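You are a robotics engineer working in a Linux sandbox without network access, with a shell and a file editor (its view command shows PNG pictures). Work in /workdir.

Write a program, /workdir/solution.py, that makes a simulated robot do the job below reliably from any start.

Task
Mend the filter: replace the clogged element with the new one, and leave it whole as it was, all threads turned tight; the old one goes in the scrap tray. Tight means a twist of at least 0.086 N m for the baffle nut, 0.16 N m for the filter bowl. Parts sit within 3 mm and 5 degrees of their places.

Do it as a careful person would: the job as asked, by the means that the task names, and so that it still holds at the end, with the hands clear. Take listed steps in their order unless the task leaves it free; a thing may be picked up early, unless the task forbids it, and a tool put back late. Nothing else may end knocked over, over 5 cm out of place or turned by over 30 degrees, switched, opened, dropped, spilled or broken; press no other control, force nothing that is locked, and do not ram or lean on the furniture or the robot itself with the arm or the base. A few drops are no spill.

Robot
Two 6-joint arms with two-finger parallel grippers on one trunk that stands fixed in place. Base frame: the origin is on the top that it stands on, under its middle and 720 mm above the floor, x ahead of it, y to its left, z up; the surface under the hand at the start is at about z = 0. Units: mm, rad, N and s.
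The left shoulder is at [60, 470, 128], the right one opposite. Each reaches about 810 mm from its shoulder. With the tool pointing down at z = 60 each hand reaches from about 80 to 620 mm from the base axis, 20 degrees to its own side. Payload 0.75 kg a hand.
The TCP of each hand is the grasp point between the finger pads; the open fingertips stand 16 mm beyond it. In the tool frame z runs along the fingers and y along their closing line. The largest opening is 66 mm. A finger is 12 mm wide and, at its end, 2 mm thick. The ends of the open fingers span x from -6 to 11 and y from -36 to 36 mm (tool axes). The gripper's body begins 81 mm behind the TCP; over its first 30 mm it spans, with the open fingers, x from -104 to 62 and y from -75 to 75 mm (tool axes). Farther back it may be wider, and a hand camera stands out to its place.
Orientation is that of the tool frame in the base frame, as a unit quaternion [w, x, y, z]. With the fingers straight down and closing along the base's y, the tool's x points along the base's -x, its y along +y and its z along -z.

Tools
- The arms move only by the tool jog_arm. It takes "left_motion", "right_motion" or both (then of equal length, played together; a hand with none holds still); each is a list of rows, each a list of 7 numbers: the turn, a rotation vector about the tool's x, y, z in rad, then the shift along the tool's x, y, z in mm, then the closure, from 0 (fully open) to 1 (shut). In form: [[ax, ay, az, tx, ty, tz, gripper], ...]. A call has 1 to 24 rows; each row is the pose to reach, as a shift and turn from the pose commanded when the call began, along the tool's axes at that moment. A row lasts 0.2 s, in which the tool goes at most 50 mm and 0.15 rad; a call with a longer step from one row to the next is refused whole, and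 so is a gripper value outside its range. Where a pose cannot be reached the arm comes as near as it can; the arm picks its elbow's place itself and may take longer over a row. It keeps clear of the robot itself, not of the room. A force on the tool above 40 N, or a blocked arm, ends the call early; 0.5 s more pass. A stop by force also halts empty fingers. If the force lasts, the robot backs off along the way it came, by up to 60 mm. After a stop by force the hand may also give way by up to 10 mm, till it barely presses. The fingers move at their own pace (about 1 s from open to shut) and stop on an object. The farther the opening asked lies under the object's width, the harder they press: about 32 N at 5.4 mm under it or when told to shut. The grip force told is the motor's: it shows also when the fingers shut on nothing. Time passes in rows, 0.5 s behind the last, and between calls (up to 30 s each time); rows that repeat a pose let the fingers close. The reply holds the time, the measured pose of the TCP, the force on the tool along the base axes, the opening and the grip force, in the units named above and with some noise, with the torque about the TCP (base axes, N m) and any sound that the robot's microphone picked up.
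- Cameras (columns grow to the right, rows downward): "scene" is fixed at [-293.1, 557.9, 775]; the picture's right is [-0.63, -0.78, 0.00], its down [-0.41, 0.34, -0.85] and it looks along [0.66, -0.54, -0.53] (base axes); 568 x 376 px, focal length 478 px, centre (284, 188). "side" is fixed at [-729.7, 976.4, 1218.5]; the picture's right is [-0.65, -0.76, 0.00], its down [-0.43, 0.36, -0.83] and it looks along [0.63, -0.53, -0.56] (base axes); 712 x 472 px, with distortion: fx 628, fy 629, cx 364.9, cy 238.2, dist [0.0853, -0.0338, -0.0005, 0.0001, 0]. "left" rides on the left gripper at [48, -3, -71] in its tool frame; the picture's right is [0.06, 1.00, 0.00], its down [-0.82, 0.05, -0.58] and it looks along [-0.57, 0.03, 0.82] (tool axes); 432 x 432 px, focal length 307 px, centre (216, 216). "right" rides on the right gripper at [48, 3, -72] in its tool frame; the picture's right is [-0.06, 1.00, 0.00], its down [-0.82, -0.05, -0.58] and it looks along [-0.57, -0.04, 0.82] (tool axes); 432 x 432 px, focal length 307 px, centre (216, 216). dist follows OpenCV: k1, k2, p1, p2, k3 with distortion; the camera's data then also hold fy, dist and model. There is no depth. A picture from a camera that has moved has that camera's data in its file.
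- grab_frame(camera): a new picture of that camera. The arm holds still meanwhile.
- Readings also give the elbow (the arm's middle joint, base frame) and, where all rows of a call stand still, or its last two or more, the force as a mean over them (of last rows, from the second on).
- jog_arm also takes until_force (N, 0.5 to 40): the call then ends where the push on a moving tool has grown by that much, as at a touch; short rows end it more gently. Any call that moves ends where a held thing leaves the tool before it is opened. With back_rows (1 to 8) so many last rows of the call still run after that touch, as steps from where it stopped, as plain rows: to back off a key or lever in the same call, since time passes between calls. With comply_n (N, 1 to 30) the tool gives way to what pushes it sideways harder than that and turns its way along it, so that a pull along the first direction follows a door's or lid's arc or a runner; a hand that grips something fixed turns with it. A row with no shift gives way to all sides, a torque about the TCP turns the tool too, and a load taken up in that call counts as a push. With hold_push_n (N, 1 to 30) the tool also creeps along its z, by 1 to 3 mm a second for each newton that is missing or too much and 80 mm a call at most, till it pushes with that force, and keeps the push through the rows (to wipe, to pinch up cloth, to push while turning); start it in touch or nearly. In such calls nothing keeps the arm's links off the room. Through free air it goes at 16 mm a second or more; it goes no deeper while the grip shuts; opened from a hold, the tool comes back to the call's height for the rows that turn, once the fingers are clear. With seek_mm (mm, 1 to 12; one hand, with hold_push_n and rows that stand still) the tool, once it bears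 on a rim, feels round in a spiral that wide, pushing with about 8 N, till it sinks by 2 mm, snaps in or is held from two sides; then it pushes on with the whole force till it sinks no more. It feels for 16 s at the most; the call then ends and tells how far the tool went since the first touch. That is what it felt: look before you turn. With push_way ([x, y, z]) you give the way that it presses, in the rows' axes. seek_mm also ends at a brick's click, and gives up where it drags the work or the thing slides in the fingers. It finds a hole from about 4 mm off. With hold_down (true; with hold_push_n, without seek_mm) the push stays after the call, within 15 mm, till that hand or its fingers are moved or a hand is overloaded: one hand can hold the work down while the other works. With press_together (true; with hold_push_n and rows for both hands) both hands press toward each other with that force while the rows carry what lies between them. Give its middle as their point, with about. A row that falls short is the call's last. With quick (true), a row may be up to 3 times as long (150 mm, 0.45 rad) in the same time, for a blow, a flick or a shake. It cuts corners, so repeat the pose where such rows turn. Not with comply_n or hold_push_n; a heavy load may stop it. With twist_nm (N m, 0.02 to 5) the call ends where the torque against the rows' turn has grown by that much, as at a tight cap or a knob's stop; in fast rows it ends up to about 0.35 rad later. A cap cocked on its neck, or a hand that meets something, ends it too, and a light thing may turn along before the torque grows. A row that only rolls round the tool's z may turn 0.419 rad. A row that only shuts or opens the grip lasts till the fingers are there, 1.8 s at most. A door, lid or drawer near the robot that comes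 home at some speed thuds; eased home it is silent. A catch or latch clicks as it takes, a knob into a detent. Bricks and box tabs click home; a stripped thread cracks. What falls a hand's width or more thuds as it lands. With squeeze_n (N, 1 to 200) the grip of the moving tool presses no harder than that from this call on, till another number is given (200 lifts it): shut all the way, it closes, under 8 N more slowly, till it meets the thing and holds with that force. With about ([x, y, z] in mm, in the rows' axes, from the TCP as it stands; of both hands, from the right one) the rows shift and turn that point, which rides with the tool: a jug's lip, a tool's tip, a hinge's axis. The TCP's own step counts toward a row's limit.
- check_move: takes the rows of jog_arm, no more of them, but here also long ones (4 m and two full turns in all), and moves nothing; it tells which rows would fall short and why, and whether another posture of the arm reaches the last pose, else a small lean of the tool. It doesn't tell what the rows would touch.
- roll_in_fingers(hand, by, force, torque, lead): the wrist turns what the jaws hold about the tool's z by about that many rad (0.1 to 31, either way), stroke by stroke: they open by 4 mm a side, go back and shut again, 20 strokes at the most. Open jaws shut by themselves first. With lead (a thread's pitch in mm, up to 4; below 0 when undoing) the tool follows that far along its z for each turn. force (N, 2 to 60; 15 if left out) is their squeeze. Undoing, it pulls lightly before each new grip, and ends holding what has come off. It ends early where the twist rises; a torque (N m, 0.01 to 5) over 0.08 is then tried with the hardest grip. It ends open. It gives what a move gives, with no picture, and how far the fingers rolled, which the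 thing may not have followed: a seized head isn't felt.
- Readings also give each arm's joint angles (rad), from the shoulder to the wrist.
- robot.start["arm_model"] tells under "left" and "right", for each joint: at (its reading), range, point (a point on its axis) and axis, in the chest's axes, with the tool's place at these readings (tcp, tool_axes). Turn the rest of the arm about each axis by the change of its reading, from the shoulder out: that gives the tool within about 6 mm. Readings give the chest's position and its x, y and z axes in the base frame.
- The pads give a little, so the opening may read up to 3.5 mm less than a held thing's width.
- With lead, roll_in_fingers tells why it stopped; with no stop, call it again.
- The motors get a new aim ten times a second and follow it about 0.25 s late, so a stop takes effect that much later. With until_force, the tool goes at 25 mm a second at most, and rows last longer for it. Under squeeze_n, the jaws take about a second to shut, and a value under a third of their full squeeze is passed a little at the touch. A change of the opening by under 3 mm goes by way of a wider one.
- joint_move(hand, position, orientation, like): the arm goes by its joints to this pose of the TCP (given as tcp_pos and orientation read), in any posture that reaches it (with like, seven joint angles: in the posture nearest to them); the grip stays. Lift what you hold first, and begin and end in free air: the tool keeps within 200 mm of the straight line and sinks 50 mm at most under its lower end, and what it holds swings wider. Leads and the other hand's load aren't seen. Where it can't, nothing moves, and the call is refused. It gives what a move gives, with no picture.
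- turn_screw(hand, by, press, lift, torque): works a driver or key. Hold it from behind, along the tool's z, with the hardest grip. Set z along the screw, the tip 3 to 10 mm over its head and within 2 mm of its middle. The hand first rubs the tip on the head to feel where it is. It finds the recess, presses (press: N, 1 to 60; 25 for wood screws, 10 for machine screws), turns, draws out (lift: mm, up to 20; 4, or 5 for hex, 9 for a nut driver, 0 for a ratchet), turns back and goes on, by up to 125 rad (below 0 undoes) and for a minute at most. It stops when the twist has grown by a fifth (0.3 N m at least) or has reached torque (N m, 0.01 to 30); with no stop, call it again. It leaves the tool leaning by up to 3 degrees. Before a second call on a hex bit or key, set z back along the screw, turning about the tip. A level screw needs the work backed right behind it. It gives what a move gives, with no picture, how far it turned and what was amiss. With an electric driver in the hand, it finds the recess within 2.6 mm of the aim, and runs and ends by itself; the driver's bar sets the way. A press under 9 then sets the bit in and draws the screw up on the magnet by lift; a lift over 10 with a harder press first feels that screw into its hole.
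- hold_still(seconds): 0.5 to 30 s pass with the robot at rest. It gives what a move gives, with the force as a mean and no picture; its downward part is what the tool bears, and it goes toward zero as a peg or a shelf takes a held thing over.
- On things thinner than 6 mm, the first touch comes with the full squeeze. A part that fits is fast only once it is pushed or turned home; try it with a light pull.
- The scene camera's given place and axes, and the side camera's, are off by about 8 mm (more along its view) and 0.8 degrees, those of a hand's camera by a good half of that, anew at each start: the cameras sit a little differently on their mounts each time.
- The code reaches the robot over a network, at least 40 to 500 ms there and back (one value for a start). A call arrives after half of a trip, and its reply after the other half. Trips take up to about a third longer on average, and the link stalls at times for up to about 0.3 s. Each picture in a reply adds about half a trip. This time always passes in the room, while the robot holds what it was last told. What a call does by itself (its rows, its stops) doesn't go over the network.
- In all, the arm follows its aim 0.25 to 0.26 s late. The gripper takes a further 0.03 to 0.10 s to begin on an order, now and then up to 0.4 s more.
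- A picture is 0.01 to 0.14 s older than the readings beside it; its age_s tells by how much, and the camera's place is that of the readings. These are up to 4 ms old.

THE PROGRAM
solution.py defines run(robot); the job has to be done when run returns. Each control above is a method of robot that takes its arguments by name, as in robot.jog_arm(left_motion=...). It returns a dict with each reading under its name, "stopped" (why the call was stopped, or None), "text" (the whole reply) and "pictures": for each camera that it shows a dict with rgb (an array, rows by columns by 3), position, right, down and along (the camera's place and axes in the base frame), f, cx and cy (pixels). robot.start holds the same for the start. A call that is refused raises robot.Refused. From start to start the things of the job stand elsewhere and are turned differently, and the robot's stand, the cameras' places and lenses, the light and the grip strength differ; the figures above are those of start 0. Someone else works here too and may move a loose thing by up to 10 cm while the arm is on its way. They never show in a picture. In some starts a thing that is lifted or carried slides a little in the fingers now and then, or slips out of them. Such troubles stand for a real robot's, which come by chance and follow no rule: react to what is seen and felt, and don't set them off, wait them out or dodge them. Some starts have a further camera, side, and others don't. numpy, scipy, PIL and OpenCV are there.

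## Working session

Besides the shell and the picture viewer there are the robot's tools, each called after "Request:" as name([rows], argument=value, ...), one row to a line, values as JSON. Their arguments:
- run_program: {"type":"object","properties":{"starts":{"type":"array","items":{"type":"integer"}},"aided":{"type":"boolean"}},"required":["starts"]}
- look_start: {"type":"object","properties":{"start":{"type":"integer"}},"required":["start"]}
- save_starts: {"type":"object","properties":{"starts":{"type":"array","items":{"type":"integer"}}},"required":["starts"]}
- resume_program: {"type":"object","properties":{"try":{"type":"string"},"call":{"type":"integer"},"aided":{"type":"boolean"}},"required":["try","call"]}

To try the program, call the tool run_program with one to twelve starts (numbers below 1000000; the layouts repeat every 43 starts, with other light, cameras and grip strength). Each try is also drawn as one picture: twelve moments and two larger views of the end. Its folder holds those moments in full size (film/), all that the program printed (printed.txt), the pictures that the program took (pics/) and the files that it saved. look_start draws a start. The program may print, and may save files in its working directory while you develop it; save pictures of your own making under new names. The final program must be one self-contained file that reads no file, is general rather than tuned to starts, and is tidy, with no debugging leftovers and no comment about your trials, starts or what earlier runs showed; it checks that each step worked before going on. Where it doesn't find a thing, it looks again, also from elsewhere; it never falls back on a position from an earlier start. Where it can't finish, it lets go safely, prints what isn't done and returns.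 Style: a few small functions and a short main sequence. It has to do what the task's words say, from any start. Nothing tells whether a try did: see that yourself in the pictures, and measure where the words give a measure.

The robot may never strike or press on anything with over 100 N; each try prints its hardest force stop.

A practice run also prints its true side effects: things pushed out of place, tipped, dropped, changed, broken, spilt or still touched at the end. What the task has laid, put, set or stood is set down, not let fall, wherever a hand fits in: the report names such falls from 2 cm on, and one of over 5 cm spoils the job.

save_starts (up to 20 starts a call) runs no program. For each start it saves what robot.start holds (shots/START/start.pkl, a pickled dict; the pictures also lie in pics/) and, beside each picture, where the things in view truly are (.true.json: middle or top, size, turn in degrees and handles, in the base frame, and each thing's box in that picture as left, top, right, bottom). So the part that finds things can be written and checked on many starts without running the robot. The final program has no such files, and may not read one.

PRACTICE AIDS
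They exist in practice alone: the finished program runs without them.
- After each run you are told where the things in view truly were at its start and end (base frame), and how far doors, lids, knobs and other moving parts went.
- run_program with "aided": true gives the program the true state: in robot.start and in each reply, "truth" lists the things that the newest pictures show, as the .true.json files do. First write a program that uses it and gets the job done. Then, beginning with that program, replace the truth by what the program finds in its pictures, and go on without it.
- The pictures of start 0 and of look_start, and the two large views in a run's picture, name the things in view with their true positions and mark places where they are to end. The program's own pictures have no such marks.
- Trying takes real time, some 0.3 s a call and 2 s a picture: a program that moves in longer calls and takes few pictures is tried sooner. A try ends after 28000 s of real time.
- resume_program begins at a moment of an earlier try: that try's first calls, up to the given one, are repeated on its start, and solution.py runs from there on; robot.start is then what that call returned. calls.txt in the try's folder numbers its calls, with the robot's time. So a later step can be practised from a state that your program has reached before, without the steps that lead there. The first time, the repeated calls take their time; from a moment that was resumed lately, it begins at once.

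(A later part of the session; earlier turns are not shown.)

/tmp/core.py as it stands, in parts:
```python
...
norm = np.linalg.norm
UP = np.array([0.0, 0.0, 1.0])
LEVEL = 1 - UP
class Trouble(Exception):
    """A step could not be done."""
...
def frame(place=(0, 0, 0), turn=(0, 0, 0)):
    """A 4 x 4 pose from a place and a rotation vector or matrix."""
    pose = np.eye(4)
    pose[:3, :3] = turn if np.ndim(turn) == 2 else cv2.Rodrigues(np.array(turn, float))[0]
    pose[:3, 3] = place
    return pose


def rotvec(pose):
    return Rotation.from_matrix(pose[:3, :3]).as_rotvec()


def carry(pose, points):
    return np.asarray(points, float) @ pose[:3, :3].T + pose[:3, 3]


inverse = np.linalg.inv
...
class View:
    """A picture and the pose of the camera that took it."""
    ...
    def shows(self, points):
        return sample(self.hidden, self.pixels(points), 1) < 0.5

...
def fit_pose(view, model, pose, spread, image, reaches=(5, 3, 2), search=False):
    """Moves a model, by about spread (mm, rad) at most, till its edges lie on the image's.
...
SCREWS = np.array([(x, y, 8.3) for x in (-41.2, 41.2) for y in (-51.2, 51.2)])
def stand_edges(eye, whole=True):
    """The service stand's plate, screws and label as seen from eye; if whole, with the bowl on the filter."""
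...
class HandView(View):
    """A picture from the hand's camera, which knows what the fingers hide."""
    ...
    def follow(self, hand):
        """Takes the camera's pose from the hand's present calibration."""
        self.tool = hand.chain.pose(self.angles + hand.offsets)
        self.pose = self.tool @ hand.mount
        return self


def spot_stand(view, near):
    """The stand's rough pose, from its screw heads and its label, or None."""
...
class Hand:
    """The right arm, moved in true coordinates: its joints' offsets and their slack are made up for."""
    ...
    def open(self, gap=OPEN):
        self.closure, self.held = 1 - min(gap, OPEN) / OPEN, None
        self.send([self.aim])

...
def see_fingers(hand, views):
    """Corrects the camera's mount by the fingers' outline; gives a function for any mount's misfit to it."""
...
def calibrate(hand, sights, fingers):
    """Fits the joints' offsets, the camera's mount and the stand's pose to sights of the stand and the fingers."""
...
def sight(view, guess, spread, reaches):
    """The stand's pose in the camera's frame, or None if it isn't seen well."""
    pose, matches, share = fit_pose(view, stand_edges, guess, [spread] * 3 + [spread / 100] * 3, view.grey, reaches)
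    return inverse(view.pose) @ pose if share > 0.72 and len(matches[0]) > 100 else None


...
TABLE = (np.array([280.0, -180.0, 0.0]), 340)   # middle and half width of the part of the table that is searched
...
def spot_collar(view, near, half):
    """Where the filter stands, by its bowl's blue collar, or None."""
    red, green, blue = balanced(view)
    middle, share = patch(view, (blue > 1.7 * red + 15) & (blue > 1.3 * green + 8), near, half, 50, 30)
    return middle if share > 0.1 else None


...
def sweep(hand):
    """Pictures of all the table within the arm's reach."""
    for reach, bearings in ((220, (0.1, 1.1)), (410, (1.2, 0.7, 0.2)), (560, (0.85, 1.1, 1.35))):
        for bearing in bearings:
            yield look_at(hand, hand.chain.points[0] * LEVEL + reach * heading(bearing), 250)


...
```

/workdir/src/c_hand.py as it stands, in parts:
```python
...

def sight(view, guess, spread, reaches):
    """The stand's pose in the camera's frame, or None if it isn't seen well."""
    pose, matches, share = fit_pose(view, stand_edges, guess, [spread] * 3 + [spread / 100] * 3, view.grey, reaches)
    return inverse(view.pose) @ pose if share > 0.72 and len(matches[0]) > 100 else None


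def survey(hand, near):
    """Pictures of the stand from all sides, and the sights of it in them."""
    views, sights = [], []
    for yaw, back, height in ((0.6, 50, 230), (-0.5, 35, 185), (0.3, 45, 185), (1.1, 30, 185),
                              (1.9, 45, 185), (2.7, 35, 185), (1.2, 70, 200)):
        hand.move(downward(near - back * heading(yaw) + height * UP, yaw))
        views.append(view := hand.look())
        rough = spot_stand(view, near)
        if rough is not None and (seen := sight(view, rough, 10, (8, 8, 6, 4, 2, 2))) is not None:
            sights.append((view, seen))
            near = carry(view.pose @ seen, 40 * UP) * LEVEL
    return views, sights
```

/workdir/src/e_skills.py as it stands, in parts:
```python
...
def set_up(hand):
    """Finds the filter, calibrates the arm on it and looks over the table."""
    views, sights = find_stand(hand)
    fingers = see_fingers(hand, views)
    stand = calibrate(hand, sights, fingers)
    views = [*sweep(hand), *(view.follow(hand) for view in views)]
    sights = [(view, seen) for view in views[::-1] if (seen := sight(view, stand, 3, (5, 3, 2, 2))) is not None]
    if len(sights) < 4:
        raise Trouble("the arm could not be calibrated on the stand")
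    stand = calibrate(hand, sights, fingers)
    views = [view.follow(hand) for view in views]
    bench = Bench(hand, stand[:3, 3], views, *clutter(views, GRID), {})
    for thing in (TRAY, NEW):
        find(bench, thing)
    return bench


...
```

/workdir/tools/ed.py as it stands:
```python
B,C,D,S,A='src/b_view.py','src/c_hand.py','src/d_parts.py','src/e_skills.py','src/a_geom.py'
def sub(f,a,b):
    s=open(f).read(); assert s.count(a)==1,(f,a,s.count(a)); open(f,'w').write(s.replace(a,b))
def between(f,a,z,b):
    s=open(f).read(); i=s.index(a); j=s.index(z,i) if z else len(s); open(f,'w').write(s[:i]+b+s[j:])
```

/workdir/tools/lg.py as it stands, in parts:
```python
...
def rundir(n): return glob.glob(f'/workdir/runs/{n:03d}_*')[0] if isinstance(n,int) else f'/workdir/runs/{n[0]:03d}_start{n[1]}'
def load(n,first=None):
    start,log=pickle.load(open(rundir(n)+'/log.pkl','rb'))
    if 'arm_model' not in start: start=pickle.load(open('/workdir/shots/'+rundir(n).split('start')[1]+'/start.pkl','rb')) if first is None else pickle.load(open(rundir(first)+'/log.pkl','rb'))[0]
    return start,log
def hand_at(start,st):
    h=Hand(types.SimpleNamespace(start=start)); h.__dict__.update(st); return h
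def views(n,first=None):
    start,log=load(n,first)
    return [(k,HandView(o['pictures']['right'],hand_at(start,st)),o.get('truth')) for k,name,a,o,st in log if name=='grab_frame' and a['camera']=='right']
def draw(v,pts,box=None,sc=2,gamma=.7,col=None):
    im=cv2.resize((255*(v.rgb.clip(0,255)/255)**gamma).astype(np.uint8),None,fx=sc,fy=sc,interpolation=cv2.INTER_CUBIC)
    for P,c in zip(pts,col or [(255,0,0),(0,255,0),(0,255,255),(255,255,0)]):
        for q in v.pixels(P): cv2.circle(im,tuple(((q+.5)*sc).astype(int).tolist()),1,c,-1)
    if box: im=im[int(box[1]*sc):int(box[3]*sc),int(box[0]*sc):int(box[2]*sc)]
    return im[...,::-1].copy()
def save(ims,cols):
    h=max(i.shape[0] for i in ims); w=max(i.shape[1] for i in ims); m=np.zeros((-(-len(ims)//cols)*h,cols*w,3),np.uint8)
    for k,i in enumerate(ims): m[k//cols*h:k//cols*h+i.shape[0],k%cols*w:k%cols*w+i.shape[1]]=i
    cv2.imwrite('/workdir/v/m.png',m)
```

```bash
cd /workdir && cat > /tmp/a.py <<'E'
import sys; sys.path.insert(0,'tools')
from lg import *
start,log=load((24,38))
for k,name,a,o,st in log:
    if 93<=k<=105:
        print(k,name,{x:y for x,y in a.items() if x!='right_motion'}, 'rows',len(a.get('right_motion',[])))
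        if 'right_motion' in a:
            print('   last',np.array(a['right_motion'][-1]))
            print('   ',o['t'],o['right_tcp_pos'],o['right_finger_gap'],o['right_ft_force'],o['right_joint angles'],o['stopped'])
E
python3 /tmp/a.py
```

```text
93 jog_arm {} rows 3
   last [ 0.    0.   -0.   -0.04  0.01 -3.73  0.  ]
    162.3 [283.2, -23.6, 166.2] 65.9 [-6.8, -14.6, -6.4] [1.1, 0.532, 0.0, 1.007, 0.021, 1.625, -0.002] None
94 jog_arm {} rows 2
   last [ 0. -0. -0.  0.  0.  0.  0.]
    163.4 [283.3, -23.5, 166.4] 65.9 [-6.4, -12.7, -5.1] [1.1, 0.532, 0.0, 1.005, 0.021, 1.625, -0.002] None
95 grab_frame {'camera': 'right'} rows 0
96 jog_arm {} rows 1
   last [-0.01 -0.02  0.    1.29  0.62 -5.7   0.  ]
    164.8 [282.4, -23.4, 167.3] 65.9 [-3.5, -5.4, -4.6] [1.1, 0.532, 0.0, 1.004, 0.024, 1.628, -0.002] None
97 jog_arm {} rows 1
   last [-0.  0. -0.  0.  0.  0.  0.]
    165.7 [282.4, -23.3, 167.6] 65.9 [-2.5, -4.1, -4.0] [1.1, 0.532, 0.0, 1.004, 0.026, 1.628, -0.002] None
98 jog_arm {} rows 10
   last [0.   0.   2.85 0.   0.   0.   0.  ]
    168.4 [283.0, -22.3, 166.5] 65.9 [2.6, 6.9, 2.1] [1.1, 0.531, 0.0, 1.007, 0.026, 1.618, 2.84] None
99 jog_arm {} rows 9
   last [-0.   -0.02  0.    0.    2.4  64.29  0.  ]
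    170.8 [284.3, -23.4, 115.8] 65.9 [2.1, 2.1, 4.0] [1.1, 0.541, 0.0, 1.161, 0.017, 1.456, 2.854] None
100 jog_arm {} rows 3
   last [ 0.   -0.   -0.01  0.   -0.15  1.18  0.  ]
    172.1 [284.5, -22.6, 114.7] 65.9 [1.6, 2.1, 4.1] [1.1, 0.541, 0.0, 1.164, 0.017, 1.449, 2.85] None
101 jog_arm {} rows 3
   last [-0.    0.   -0.    1.14  0.06 -3.59  0.  ]
    173.4 [284.5, -22.4, 113.6] 65.9 [-6.9, -15.2, -4.6] [1.1, 0.546, 0.0, 1.157, 0.017, 1.454, 2.848] None
102 jog_arm {} rows 1
   last [ 0.  0.  0. -0. -0. -0.  1.]
    175.0 [283.7, -22.4, 113.5] 52.2 [-7.4, -14.7, -0.3] [1.1, 0.548, 0.0, 1.155, 0.017, 1.459, 2.847] None
103 jog_arm {} rows 20
   last [ 0.    0.   -5.7   0.    0.   -1.81  1.  ]
    177.2 [245.0, -17.8, 113.5] 0.0 [-1.3, 8.9, 3.9] [1.157, 0.548, 0.0, 1.161, 0.061, 1.515, 1.148] stopped in row 8 (right hand): the force on the tool passed its limit at 57 N (the readings are from after the stop); the commanded pose is now the measured one
104 jog_arm {} rows 4
   last [ -0.02  -0.01  -0.     1.53  -0.71 -18.42   1.  ]
    178.7 [246.5, -18.8, 117.0] 0.0 [-5.0, -0.9, -8.2] [1.154, 0.546, 0.0, 1.15, 0.063, 1.529, 1.15] None
105 jog_arm {} rows 4
   last [ 0.   -0.   -0.    0.92  0.12 -2.71  1.  ]
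    180.3 [247.7, -19.9, 120.0] 0.0 [-3.5, -1.5, -7.8] [1.152, 0.543, 0.0, 1.147, 0.059, 1.534, 1.152] None
```

View /workdir/runs/024_start38/film.png

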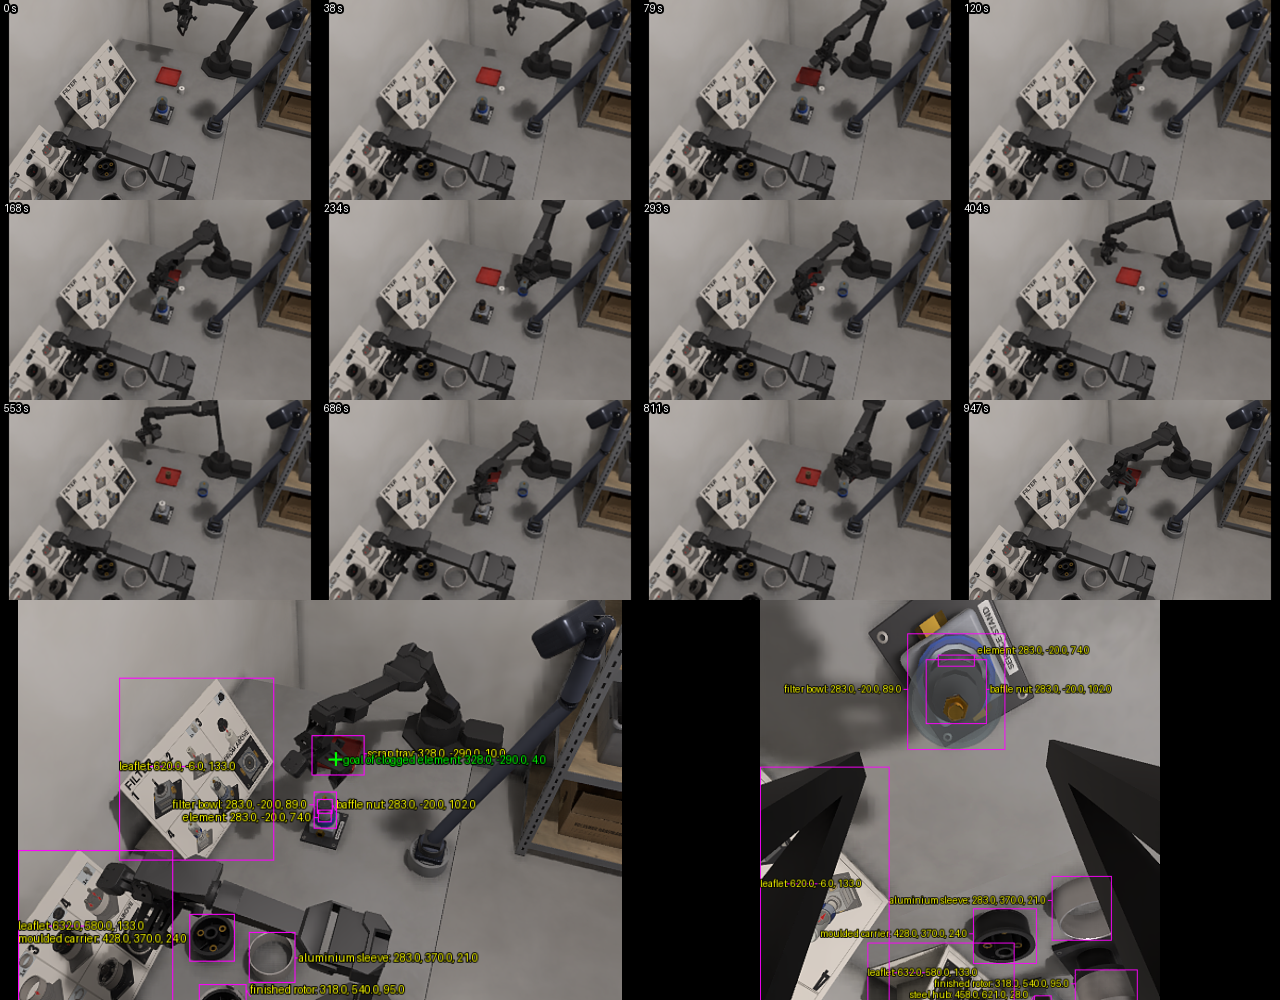

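```bash
cd /workdir && cat > /tmp/a.py <<'E'
import sys; sys.path.insert(0,'tools')
from lg import *
V=views((24,39))
ims=[]
near=None
for k,v,t in V[:7]:
    near=np.array([283,-70,0.]) 
    r=spot_stand(v,near)
    if r is None: print(k,'none'); ims.append(draw(v,[],sc=1)); continue
    pose,m,share=fit_pose(v,stand_edges,r,[10]*3+[.1]*3,v.grey,(8,8,6,4,2,2))
    print(k,round(share,2),len(m[0]),pose[:3,3],np.degrees(rotvec(pose)))
    ims.append(draw(v,[carry(pose,stand_edges((inverse(pose)@v.pose)[:3,3])[:,:3])],sc=1))
stand=frame((289.32,-71.41,0),np.radians(.5)*UP)
for k,v,t in V[7:]:
    pose,m,share=fit_pose(v,stand_edges,stand,[3]*3+[.03]*3,v.grey,(5,3,2,2))
    print(k,round(share,2),len(m[0]),pose[:3,3],np.degrees(rotvec(pose)))
    if len(m[0])>20: ims.append(draw(v,[carry(stand,stand_edges((inverse(pose)@v.pose)[:3,3])[:,:3])],sc=1))
print([x for x in V[0][2] if 'bowl' in x['name']])
save(ims,4)
E
python3 /tmp/a.py
```

```text
3 0.95 197 [293.62 -77.53 -10.42] [-1.45 -0.08 -2.6 ]
6 1.0 205 [292.61 -80.72  -9.49] [-1.24 -0.35 -2.4 ]
9 0.92 190 [293.47 -76.19 -10.39] [-1.44 -0.14 -2.33]
12 0.91 184 [288.11 -72.17 -10.93] [-1.62  0.66 -2.35]
15 0.79 141 [282.81 -71.48 -11.52] [ 1.93  4.56 -2.39]
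18 0.31 52 [263.52 -96.39  -1.09] [-1.3  -4.99 22.45]
21 0.98 202 [289.2  -73.05 -11.78] [-1.7   0.47 -2.35]
24 0.0 0 [289.32 -71.41   0.  ] [0.  0.  0.5]
27 0.91 180 [284.28 -69.18  -3.81] [-0.19  0.04  0.47]
30 1.0 207 [284.78 -70.68  -0.43] [0.12 0.03 0.48]
33 0.55 83 [288.34 -68.78  -3.75] [1.29 0.38 0.48]
36 0.0 0 [289.32 -71.41   0.  ] [0.  0.  0.5]
39 0.52 27 [286.65 -72.42   0.75] [ 0.74 -1.58  1.02]
42 0.49 23 [290.94 -70.71  -0.07] [-0.39 -0.85  0.27]
45 0.97 63 [286.41 -71.08   0.15] [ 0.45 -0.13  0.49]
[{'name': 'filter bowl', 'centre': [283.0, -70.0, 89.0], 'size': [58.0, 58.0, 93.0], 'yaw': -90.0, 'tilt': 0, 'foot_top_z': [42.0, 135.0]}]
```

View /workdir/v/m.png

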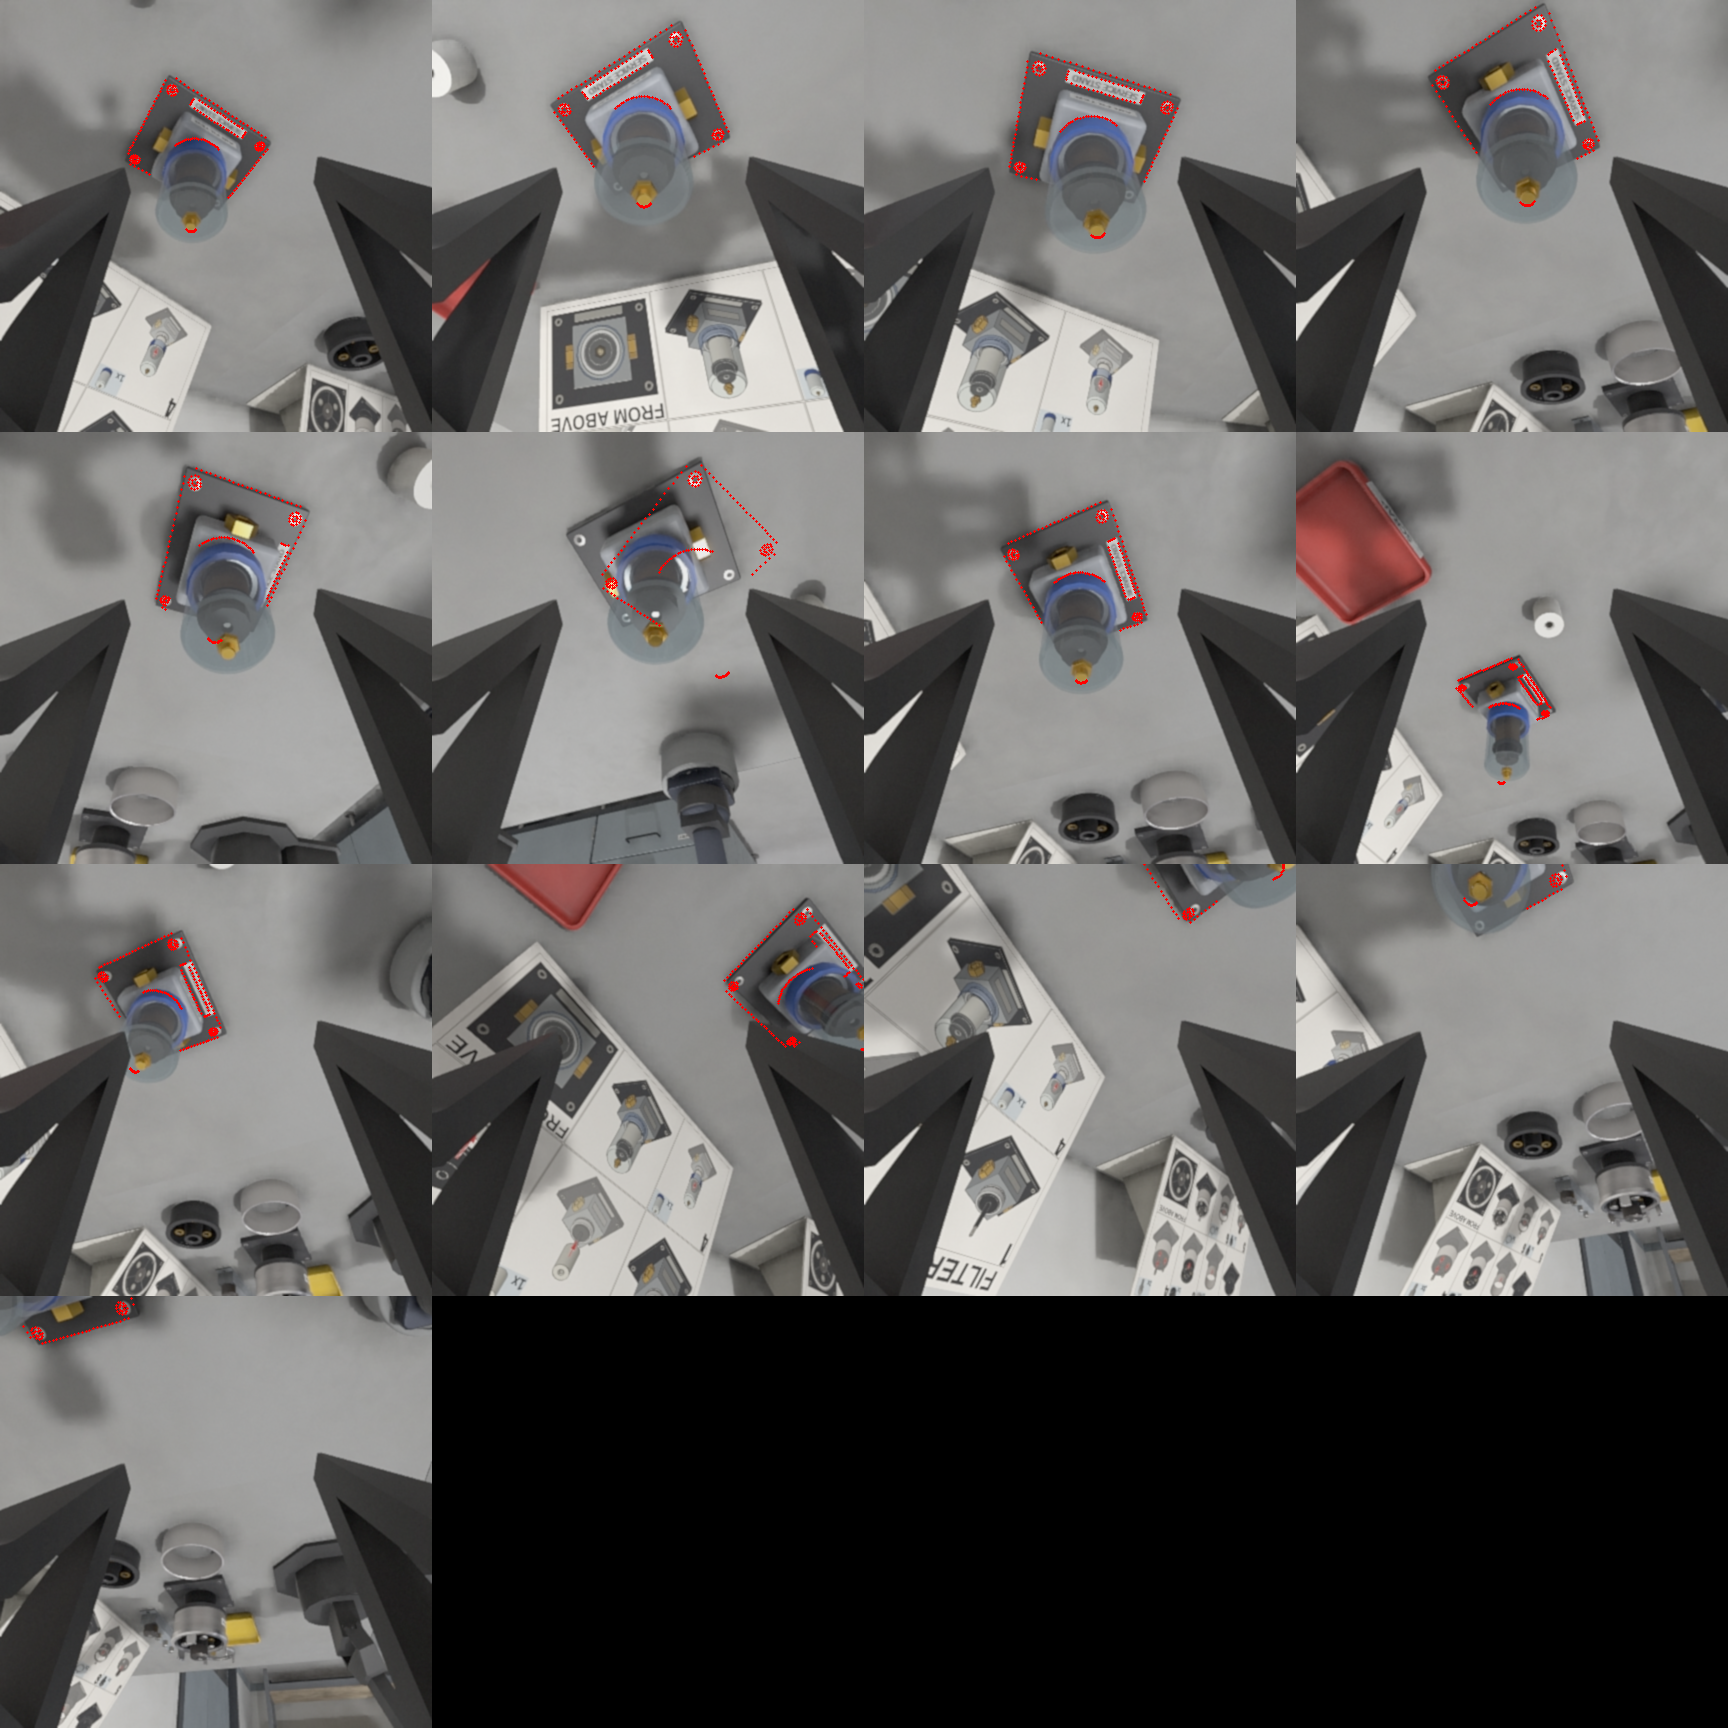

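```bash
cd /workdir && cat > tools/cal.py <<'E'
import sys; sys.path.insert(0,'tools')
from lg import *
import io,contextlib,time,os
from multiprocessing import Pool
runs={}
for d in sorted(glob.glob('runs/*/log.pkl')):
    r,s=d.split('/')[1].split('_start')
    if int(r)>=int(sys.argv[1]): runs[int(s)]=int(r)
def go(s):
    n=(runs[s],s)
    try:
        start,log=load(n)
        V=[HandView(o['pictures']['right'],hand_at(start,st)) for k,name,a,o,st in log[:50] if name=='grab_frame'][:15]
    except Exception as e: return f'{s} {e}'
    near=np.array([x for x in start['truth'] if 'bowl' in x['name']][0]['centre'])*LEVEL if 'truth' in start else spot_collar(View(start['pictures']['scene']),*TABLE)
    out=[]
    for v in V[:7]:
        r=spot_stand(v,near)
        if r is None: out.append('-- none --'); continue
        a=[]
        for search,sp,re in ((False,[10]*3+[.1]*3,(8,8,6,4,2,2)),(True,[2,2,6,.03,.03,.02],(5,3,2,2))):
            pose,m,share=fit_pose(v,stand_edges,r,np.array(sp),v.grey,re,search)
            a.append(f'{share:.2f}')
        out.append('/'.join(a))
    return f'{s:3d} '+'  '.join(out)
with Pool(2) as p:
    for l in p.imap(go,sorted(runs)): print(l)
E
time python3 tools/cal.py 12
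```

```text
  0 -- none --  -- none --  -- none --  -- none --  -- none --
  1 0.76/0.77  0.73/0.98  -- none --  0.35/0.32  0.97/0.78  0.93/0.93  0.99/0.74
  2 0.96/0.96  0.99/0.99  0.91/0.91  0.91/0.92  0.90/0.89  0.31/0.27  0.97/0.97
  3 1.00/1.00  1.00/1.00  0.94/0.94  0.91/0.91  0.78/0.97  0.25/0.33  1.00/1.00
  4 1.00/1.00  0.99/0.99  0.99/0.99  1.00/1.00  0.94/0.94  0.35/0.33  1.00/1.00
  5 0.99/0.99  0.76/0.92  1.00/1.00  0.92/0.92  0.84/0.84  0.34/0.32  1.00/1.00
  6 1.00/1.00  0.80/1.00  1.00/1.00  1.00/0.99  0.96/0.96  0.85/0.85  1.00/1.00
  7 1.00/1.00  1.00/1.00  0.95/0.95  0.94/0.94  0.90/0.96  0.35/0.35  1.00/1.00
  8 1.00/1.00  1.00/1.00  0.98/0.99  0.90/0.90  0.80/0.92  0.39/0.42  0.99/0.99
  9 1.00/1.00  1.00/1.00  0.97/0.97  0.86/1.00  0.81/0.87  -- none --  0.92/0.92
 10 1.00/1.00  1.00/1.00  0.96/0.96  0.91/0.91  0.80/0.90  0.42/0.41  0.99/0.99
 11 1.00/1.00  1.00/1.00  1.00/1.00  0.91/0.92  0.93/0.93  0.24/0.19  1.00/1.00
 12 1.00/1.00  1.00/1.00  0.91/0.91  0.92/0.92  0.77/0.93  0.37/0.41  0.95/0.95
 13 0.99/0.99  1.00/1.00  1.00/1.00  0.87/0.87  0.84/0.84  0.31/0.31  0.92/0.92
 14 0.97/0.97  1.00/1.00  0.94/0.94  0.90/0.90  0.78/0.76  0.30/0.32  1.00/1.00
 15 0.95/0.95  1.00/1.00  0.98/0.98  0.96/0.96  0.92/0.92  0.34/0.29  0.99/0.99
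 16 0.98/0.98  0.99/0.99  0.99/0.99  0.98/0.98  0.99/0.99  0.92/0.92  0.92/0.91
 17 0.99/0.99  1.00/1.00  0.95/0.96  0.91/0.91  0.90/0.88  0.37/0.30  0.91/0.91
 18 1.00/1.00  1.00/1.00  1.00/1.00  0.91/0.91  0.90/0.86  0.86/0.82  1.00/1.00
 19 1.00/1.00  1.00/1.00  1.00/1.00  0.98/0.98  0.26/0.21  0.33/0.37  1.00/1.00
 20 0.96/0.96  1.00/1.00  1.00/1.00  0.90/0.90  0.81/0.92  0.39/0.31  0.99/1.00
 21 0.96/0.96  1.00/1.00  0.95/0.95  0.90/0.90  0.81/0.83  0.31/0.30  1.00/1.00
 22 0.94/0.94  0.99/0.99  1.00/1.00  0.91/0.91  0.81/0.82  0.39/0.43  0.92/0.92
 23 1.00/1.00  1.00/1.00  0.92/0.92  0.92/0.92  0.77/0.77  0.21/0.22  1.00/1.00
 24 0.95/0.95  0.92/0.92  0.85/0.91  0.93/0.94  0.95/0.95  0.29/0.26  0.99/0.98
 25 0.99/0.99  1.00/1.00  0.93/0.93  0.97/0.97  0.93/0.93  0.36/0.34  1.00/1.00
 26 1.00/1.00  1.00/1.00  0.93/0.93  0.98/0.98  0.55/0.55  0.24/0.28  1.00/1.00
 27 1.00/1.00  1.00/1.00  1.00/1.00  0.90/0.90  0.93/0.80  0.40/0.42  0.93/0.92
 28 1.00/1.00  0.74/0.97  1.00/1.00  0.95/0.85  0.96/0.92  0.35/0.35  0.35/0.31
 29 1.00/1.00  1.00/1.00  0.97/0.96  0.90/0.89  0.91/0.91  0.83/0.84  0.95/0.95
 30 1.00/1.00  0.85/0.99  0.95/0.95  0.92/0.92  0.79/0.84  0.36/0.34  1.00/1.00
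 31 1.00/1.00  1.00/1.00  1.00/1.00  0.98/0.98  0.86/0.94  0.85/0.85  1.00/1.00
 32 0.93/0.92  0.83/1.00  1.00/1.00  0.88/0.88  0.92/0.92  0.90/0.90  0.29/0.27
 33 1.00/1.00  1.00/1.00  1.00/1.00  0.91/0.91  0.90/0.90  0.31/0.33  1.00/1.00
 34 1.00/1.00  1.00/1.00  1.00/1.00  0.91/0.91  0.94/0.94  0.28/0.27  1.00/1.00
 35 1.00/1.00  1.00/1.00  0.92/0.92  0.90/0.90  0.87/0.92  0.35/0.33  0.99/0.99
 36 1.00/1.00  1.00/1.00  0.95/0.95  0.91/0.91  0.68/0.81  0.32/0.30  0.92/0.92
 37 0.99/1.00  0.94/0.94  0.99/0.99  0.93/0.92  0.59/0.58  0.20/0.17  0.92/0.92
 38 0.98/0.98  1.00/1.00  0.92/0.92  0.92/0.92  0.92/0.92  0.35/0.34  0.93/0.93
 39 0.95/0.95  1.00/1.00  0.92/0.92  0.91/0.91  0.79/0.92  0.31/0.32  0.98/0.98
 40 1.00/1.00  1.00/1.00  1.00/1.00  0.91/0.91  0.87/0.97  0.32/0.32  1.00/1.00
real	1m25.762s
user	2m37.977s
sys	0m8.611s
```

```bash
cd /workdir && cp -r src /tmp/src_024 && python3 - <<'E'
import sys; sys.path.insert(0,'tools')
from ed import *
between(C,'def sight(','def survey','''def sight(view, guess):
    """The stand's pose in the camera's frame, or None if it isn't seen well."""
    if guess is None or not view.shows(carry(guess, SCREWS)).any():
        return None
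    spread = np.array([3, 3, 6, 0.03, 0.03, 0.02])
    fits = [fit_pose(view, stand_edges, guess, spread, view.grey, (6, 4, 2, 2), search) for search in (False, True)]
    pose, matches, share = max(fits, key=lambda fit: fit[2])
    return inverse(view.pose) @ pose if share > 0.8 and len(matches[0]) > 100 else None


''')
sub(C,'''        rough = spot_stand(view, near)
        if rough is not None and (seen := sight(view, rough, 10, (8, 8, 6, 4, 2, 2))) is not None:''','''        if (seen := sight(view, spot_stand(view, near))) is not None:''')
sub(S,'''    views = [*sweep(hand), *(view.follow(hand) for view in views)]
    sights = [(view, seen) for view in views[::-1] if (seen := sight(view, stand, 3, (5, 3, 2, 2))) is not None]
    if len(sights) < 4:
        raise Trouble("the arm could not be calibrated on the stand")
    stand = calibrate(hand, sights, fingers)
''','''    views = [*sweep(hand), *views]
    for _ in range(2):
        sights = [(view, seen) for view in views[::-1] if (seen := sight(view.follow(hand), stand)) is not None]
        if len(sights) < 3:
            raise Trouble("the arm could not be calibrated on the stand")
        stand = calibrate(hand, sights, fingers)
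''')
E
cat > tools/cal.py <<'E'
import sys; sys.path.insert(0,'tools')
from lg import *
import io,contextlib,time,os
from multiprocessing import Pool
runs={}
for d in sorted(glob.glob('runs/*/log.pkl')):
    r,s=d.split('/')[1].split('_start')
    if int(r)>=int(sys.argv[1]): runs[int(s)]=int(r)
def go(s):
    n=(runs[s],s)
    try:
        start,log=load(n)
        V=[HandView(o['pictures']['right'],hand_at(start,st)) for k,name,a,o,st in log[:50] if name=='grab_frame'][:15]
    except Exception as e: return f'{s} {e}'
    true=np.array([x for x in start['truth'] if 'bowl' in x['name']][0]['centre'])*LEVEL
    hand=Hand(types.SimpleNamespace(start=start))
    f=io.StringIO(); t=time.time()
    with contextlib.redirect_stdout(f):
      try:
        sights=[(v,x) for v in V[:7] if (x:=sight(v,spot_stand(v,true))) is not None]
        fingers=see_fingers(hand,V[:7]); stand=calibrate(hand,sights,fingers)
        for _ in range(2):
            sights=[(v,x) for v in V[::-1] if (x:=sight(v.follow(hand),stand)) is not None]
            stand=calibrate(hand,sights,fingers)
      except Exception as e: return f'{s} {e!r}'
    L=[l for l in f.getvalue().split('\n') if l.startswith('calib')]
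    old=[l for l in open(rundir(n)+'/printed.txt') if l.startswith('calib')][-1:]
    def br(l):
        import re
        g=re.findall(r'\[([^]]*)\]',l); r=np.array(g[3].split(),float); p=np.array(g[2].split(),float)
        sh=hand.chain.points[0]*LEVEL
        return f'{l.split()[1]:>2} {np.sqrt((r**2).mean()):.2f} {norm(p-sh)-norm(true-sh):5.1f}'
    return f'{s:3d} '+' | '.join(br(l) for l in L)+'  old '+' '.join(br(l) for l in old)+f' {time.time()-t:.0f}s'
with Pool(2) as p:
    for l in p.imap(go,sorted(runs)): print(l,flush=True)
E
time OMP_NUM_THREADS=1 python3 tools/cal.py 12
```

```text
0 Trouble("the fingers were not made out in the hand's pictures")
  1  5 0.92  -6.7 | 13 1.91  -2.8 | 13 1.67  -2.8  old 10 2.02  -1.2 17s
  2  6 1.03   0.5 |  9 1.39   2.0 |  9 1.37   2.1  old 10 1.95   1.7 14s
  3  6 0.90   3.7 | 10 0.98   4.9 | 10 0.96   4.9  old 10 0.99   4.9 15s
  4  6 0.75  -4.0 |  9 1.85  -3.8 |  9 1.86  -3.8  old  9 1.86  -3.8 15s
  5  6 2.68  -8.3 |  9 1.89  -7.1 |  9 1.88  -7.1  old  9 1.41  -6.7 16s
  6  7 2.20  -2.8 |  9 2.03  -2.4 |  9 2.05  -1.9  old  8 1.18  -1.9 13s
  7  6 0.90   3.3 |  9 1.39   2.9 |  9 1.82   3.1  old  9 1.27   3.0 13s
  8  6 1.04  -2.2 | 10 1.19  -1.6 | 10 1.19  -1.6  old 10 1.16  -1.6 15s
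  9  6 0.94   2.6 | 10 1.92   4.6 | 10 1.95   4.5  old 10 1.93   4.6 15s
 10  6 0.91  -4.8 | 10 1.60  -2.3 | 10 1.61  -2.3  old 10 1.59  -2.4 15s
 11  6 1.20   1.8 | 10 1.97  -0.0 | 10 1.97   0.0  old 10 1.98   0.0 18s
 12  6 1.13  -1.6 | 10 1.89   0.3 | 10 1.89   0.3  old 10 1.86   0.4 15s
 13  6 1.04  -0.2 | 10 1.89  -0.5 | 10 1.89  -0.5  old 10 1.92  -0.5 16s
 14  5 0.99   2.9 | 10 1.39   4.1 | 10 1.41   4.1  old 10 1.38   4.0 17s
 15  6 1.27   0.8 | 10 1.89   1.8 | 10 1.91   1.8  old 10 1.44   1.7 17s
 16  7 1.28   3.2 | 11 1.80   1.4 | 11 1.83   1.6  old  9 1.95   1.8 18s
 17  6 1.31  -3.0 | 10 1.46  -0.5 | 10 1.46  -0.4  old 10 1.46  -0.4 18s
 18  7 1.00   0.8 |  9 1.15   2.1 |  9 1.17   2.1  old  9 1.17   2.1 17s
 19  5 0.69  -0.6 |  9 1.74  -0.4 |  9 1.44  -0.6  old  9 1.75  -0.4 15s
 20  6 1.06  -0.3 | 10 1.95   1.5 | 10 1.86   1.5  old 10 1.87   1.4 18s
 21  6 2.07  -2.1 |  9 1.04  -0.8 |  9 1.03  -0.8  old  9 1.00  -0.9 15s
 22  6 1.04  -2.2 | 10 1.17  -0.4 | 10 1.17  -0.3  old 10 1.16  -0.4 16s
 23  5 0.95   5.2 |  9 1.21   4.9 |  9 1.21   4.9  old  9 1.20   4.8 16s
 24  6 1.40  -1.4 |  8 1.55   0.9 |  8 1.54   0.9  old  9 2.16   0.9 16s
 25  6 1.04   0.1 |  9 1.93   0.9 |  9 1.92   0.9  old  9 1.93   0.9 16s
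 26  5 0.83   8.3 | 10 1.29   7.8 | 10 1.30   7.8  old 10 1.27   7.9 13s
 27  6 1.09  -2.0 |  9 1.13  -0.7 |  9 1.09  -0.6  old  9 1.11  -0.8 12s
 28  4 0.68  -1.0 | 10 1.71  -0.6 | 10 1.95  -0.2  old 10 1.30   0.2 15s
 29  7 1.47  -6.6 | 10 1.59  -3.5 | 10 1.58  -3.6  old 10 1.27  -3.7 16s
 30  6 2.11   3.4 | 10 0.94   3.2 | 10 0.95   3.2  old  4 0.67   4.5 14s
 31  7 2.03  -0.7 | 10 1.69  -1.2 | 10 1.70  -1.2  old 10 1.69  -1.2 15s
 32  6 1.26  -5.5 | 10 1.42  -5.3 | 10 1.41  -5.3  old 10 1.39  -5.3 14s
 33  6 0.92   1.4 |  9 1.06   1.6 |  9 1.06   1.6  old  9 1.05   1.6 14s
 34  6 1.14  -0.7 | 10 1.62  -0.3 | 10 1.74  -0.3  old 10 1.62  -0.3 16s
 35  6 1.32   3.4 |  9 1.96   3.0 |  9 1.97   3.0  old  9 1.98   3.0 14s
 36  6 1.05   0.0 | 10 2.15   3.6 | 10 2.04   3.6  old 10 2.00   3.5 15s
 37  5 0.76   7.2 | 10 1.13   7.8 | 10 1.13   7.8  old 10 1.13   7.8 13s
 38  6 1.01  -1.6 | 11 1.85   0.7 | 11 1.87   0.8  old 11 1.84   0.7 13s
 39  6 0.96   2.8 | 10 1.75   3.4 | 10 1.75   3.5  old  6 2.35   1.9 13s
 40  6 0.76   1.7 | 10 0.91   2.4 | 10 0.91   2.4  old 10 0.89   2.5 14s
real	5m12.516s
user	9m45.506s
sys	0m25.151s
```

```bash
cd /workdir && cat > tools/cal2.py <<'E'
import sys; sys.path.insert(0,'tools')
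from lg import *
import io,contextlib,time,os
from multiprocessing import Pool
runs={}
for d in sorted(glob.glob('runs/*/log.pkl')):
    r,s=d.split('/')[1].split('_start')
    if int(r)>=12: runs[int(s)]=int(r)
def go(s):
    n=(runs[s],s)
    start,log=load(n)
    V=[HandView(o['pictures']['right'],hand_at(start,st)) for k,name,a,o,st in log[:50] if name=='grab_frame'][:15]
    true=np.array([x for x in start['truth'] if 'bowl' in x['name']][0]['centre'])*LEVEL
    hand=Hand(types.SimpleNamespace(start=start))
    out=[f'{s}']
    def rep(sights,stand):
        o=[]
        for v,x in sorted(sights,key=lambda q:V.index(q[0])):
            e=inverse(stand)@v.follow(hand).pose@x
            o.append(f'{V.index(v)}:{norm(carry(e,90*UP)-90*UP):.1f}/{np.degrees(norm(rotvec(e))):.1f}')
        out.append('   '+' '.join(o))
    with contextlib.redirect_stdout(io.StringIO()):
        sights=[(v,x) for v in V[:7] if (x:=sight(v,spot_stand(v,true))) is not None]
        fingers=see_fingers(hand,V[:7]); stand=calibrate(hand,sights,fingers); rep(sights,stand)
        for _ in range(2):
            sights=[(v,x) for v in V[::-1] if (x:=sight(v.follow(hand),stand)) is not None]
            stand=calibrate(hand,sights,fingers); rep(sights,stand)
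    return '\n'.join(out)
with Pool(2) as p:
    for l in p.imap(go,map(int,sys.argv[1:])): print(l,flush=True)
E
time OMP_NUM_THREADS=1 python3 tools/cal2.py 5 6 7 15 28 21 30 31 36 9
```

```text
5
   0:0.6/0.1 1:0.3/0.2 2:0.2/0.0 3:6.4/3.9 4:4.7/2.6 6:0.4/0.1
   0:0.5/0.1 1:0.4/0.2 2:0.3/0.1 3:0.8/0.2 4:1.1/0.1 5:3.0/1.1 6:0.5/0.1 8:2.0/0.4 9:1.0/0.4
   0:0.5/0.1 1:0.4/0.2 2:0.3/0.1 3:0.7/0.2 4:1.0/0.1 5:2.9/1.1 6:0.5/0.1 8:2.1/0.4 9:1.0/0.4
6
   0:0.6/0.1 1:0.2/0.2 2:0.4/0.1 3:0.2/0.1 4:0.4/0.2 5:6.4/4.3 6:0.6/0.2
   0:0.5/0.1 1:0.1/0.2 2:0.4/0.1 3:0.3/0.1 4:0.6/0.1 5:7.1/4.3 6:0.5/0.1 8:1.5/0.2 9:0.9/0.2
   0:0.5/0.1 1:0.2/0.2 2:0.4/0.1 3:0.3/0.1 4:0.7/0.1 5:6.0/4.3 6:0.5/0.2 8:1.4/0.2 9:0.9/0.2
7
   0:0.3/0.1 1:0.1/0.1 2:0.2/0.2 3:0.2/0.2 4:0.3/0.2 6:0.4/0.1
   0:0.4/0.1 1:0.2/0.2 2:0.2/0.2 3:0.1/0.2 4:0.2/0.2 5:1.6/1.0 6:0.4/0.1 8:1.3/0.2 9:0.1/0.1
   0:0.4/0.1 1:0.2/0.2 2:0.2/0.2 3:0.2/0.2 4:0.3/0.2 5:4.5/2.9 6:0.4/0.1 8:1.3/0.2 9:0.1/0.1
15
   0:0.6/0.2 1:0.5/0.3 2:0.4/0.2 3:0.3/0.1 4:0.6/0.1 6:0.5/0.1
   0:0.6/0.1 1:0.7/0.3 2:0.1/0.2 3:0.4/0.1 4:0.6/0.1 5:4.0/2.7 6:0.5/0.1 8:2.2/0.4 9:0.4/0.0 10:0.0/0.2
   0:0.6/0.1 1:0.7/0.3 2:0.2/0.2 3:0.5/0.1 4:0.6/0.1 5:3.9/2.7 6:0.5/0.1 8:2.2/0.4 9:0.4/0.0 10:0.1/0.2
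28
   0:0.4/0.1 2:0.2/0.0 3:0.2/0.1 4:0.3/0.1
   0:0.4/0.2 1:0.3/0.1 2:0.4/0.0 3:0.3/0.1 4:0.2/0.2 5:4.2/3.2 6:0.3/0.1 8:1.8/0.3 9:0.9/0.0 10:1.3/0.2
   0:0.5/0.2 1:0.3/0.1 2:0.3/0.0 3:0.3/0.1 4:0.2/0.2 5:5.9/3.5 6:0.3/0.1 8:1.4/0.3 9:0.9/0.0 10:1.4/0.2
21
   0:0.7/0.1 1:0.4/0.1 2:0.2/0.1 3:0.2/0.3 4:5.5/3.8 6:0.3/0.1
   0:0.6/0.0 1:0.3/0.1 2:0.3/0.1 3:0.3/0.3 4:0.3/0.1 5:0.5/0.1 6:0.3/0.1 8:2.2/0.1 9:0.6/0.1
   0:0.6/0.0 1:0.3/0.2 2:0.3/0.1 3:0.3/0.3 4:0.2/0.1 5:0.5/0.1 6:0.3/0.1 8:2.2/0.1 9:0.6/0.1
30
   0:0.2/0.2 1:0.2/0.1 2:0.2/0.2 3:0.4/0.2 4:6.0/3.9 6:0.2/0.1
   0:0.3/0.2 1:0.3/0.1 2:0.2/0.2 3:0.3/0.2 4:0.4/0.1 5:0.2/0.1 6:0.1/0.1 8:1.7/0.1 9:0.2/0.2 10:0.5/0.2
   0:0.4/0.2 1:0.3/0.1 2:0.2/0.1 3:0.3/0.2 4:0.4/0.1 5:0.2/0.1 6:0.1/0.1 8:1.6/0.1 9:0.2/0.2 10:0.4/0.2
31
   0:0.2/0.0 1:0.1/0.1 2:0.2/0.1 3:0.3/0.1 4:0.2/0.1 5:6.9/4.8 6:0.3/0.1
   0:0.2/0.0 1:0.3/0.2 2:0.3/0.1 3:0.3/0.1 4:0.1/0.1 5:4.6/2.8 6:0.3/0.1 8:2.5/0.1 9:0.6/0.0 10:0.7/0.2
   0:0.2/0.0 1:0.3/0.2 2:0.3/0.1 3:0.4/0.1 4:0.1/0.1 5:4.4/2.9 6:0.3/0.1 8:2.5/0.1 9:0.6/0.1 10:0.7/0.2
36
   0:0.3/0.1 1:0.1/0.2 2:0.2/0.3 3:0.2/0.1 4:0.8/0.2 6:0.6/0.2
   0:0.3/0.1 1:0.3/0.2 2:0.3/0.3 3:0.3/0.1 4:1.0/0.2 5:7.2/4.5 6:0.5/0.1 8:3.0/0.4 9:0.9/0.2 10:0.8/0.4
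   0:0.3/0.2 1:0.3/0.3 2:0.3/0.3 3:0.3/0.1 4:1.0/0.2 5:4.5/2.7 6:0.5/0.1 8:3.1/0.4 9:1.0/0.2 10:1.0/0.5
9
   0:0.2/0.2 1:0.0/0.2 2:0.2/0.1 3:0.1/0.2 4:0.5/0.3 6:0.4/0.1
   0:0.3/0.2 1:0.1/0.2 2:0.1/0.1 3:0.1/0.2 4:0.7/0.2 5:4.8/2.7 6:0.3/0.2 8:2.7/0.3 9:1.0/0.1 10:1.1/0.3
   0:0.3/0.3 1:0.1/0.2 2:0.1/0.2 3:0.1/0.2 4:0.7/0.2 5:4.8/2.7 6:0.2/0.2 8:2.8/0.2 9:1.0/0.1 10:1.1/0.3
real	1m10.386s
user	2m10.333s
sys	0m6.227s
```

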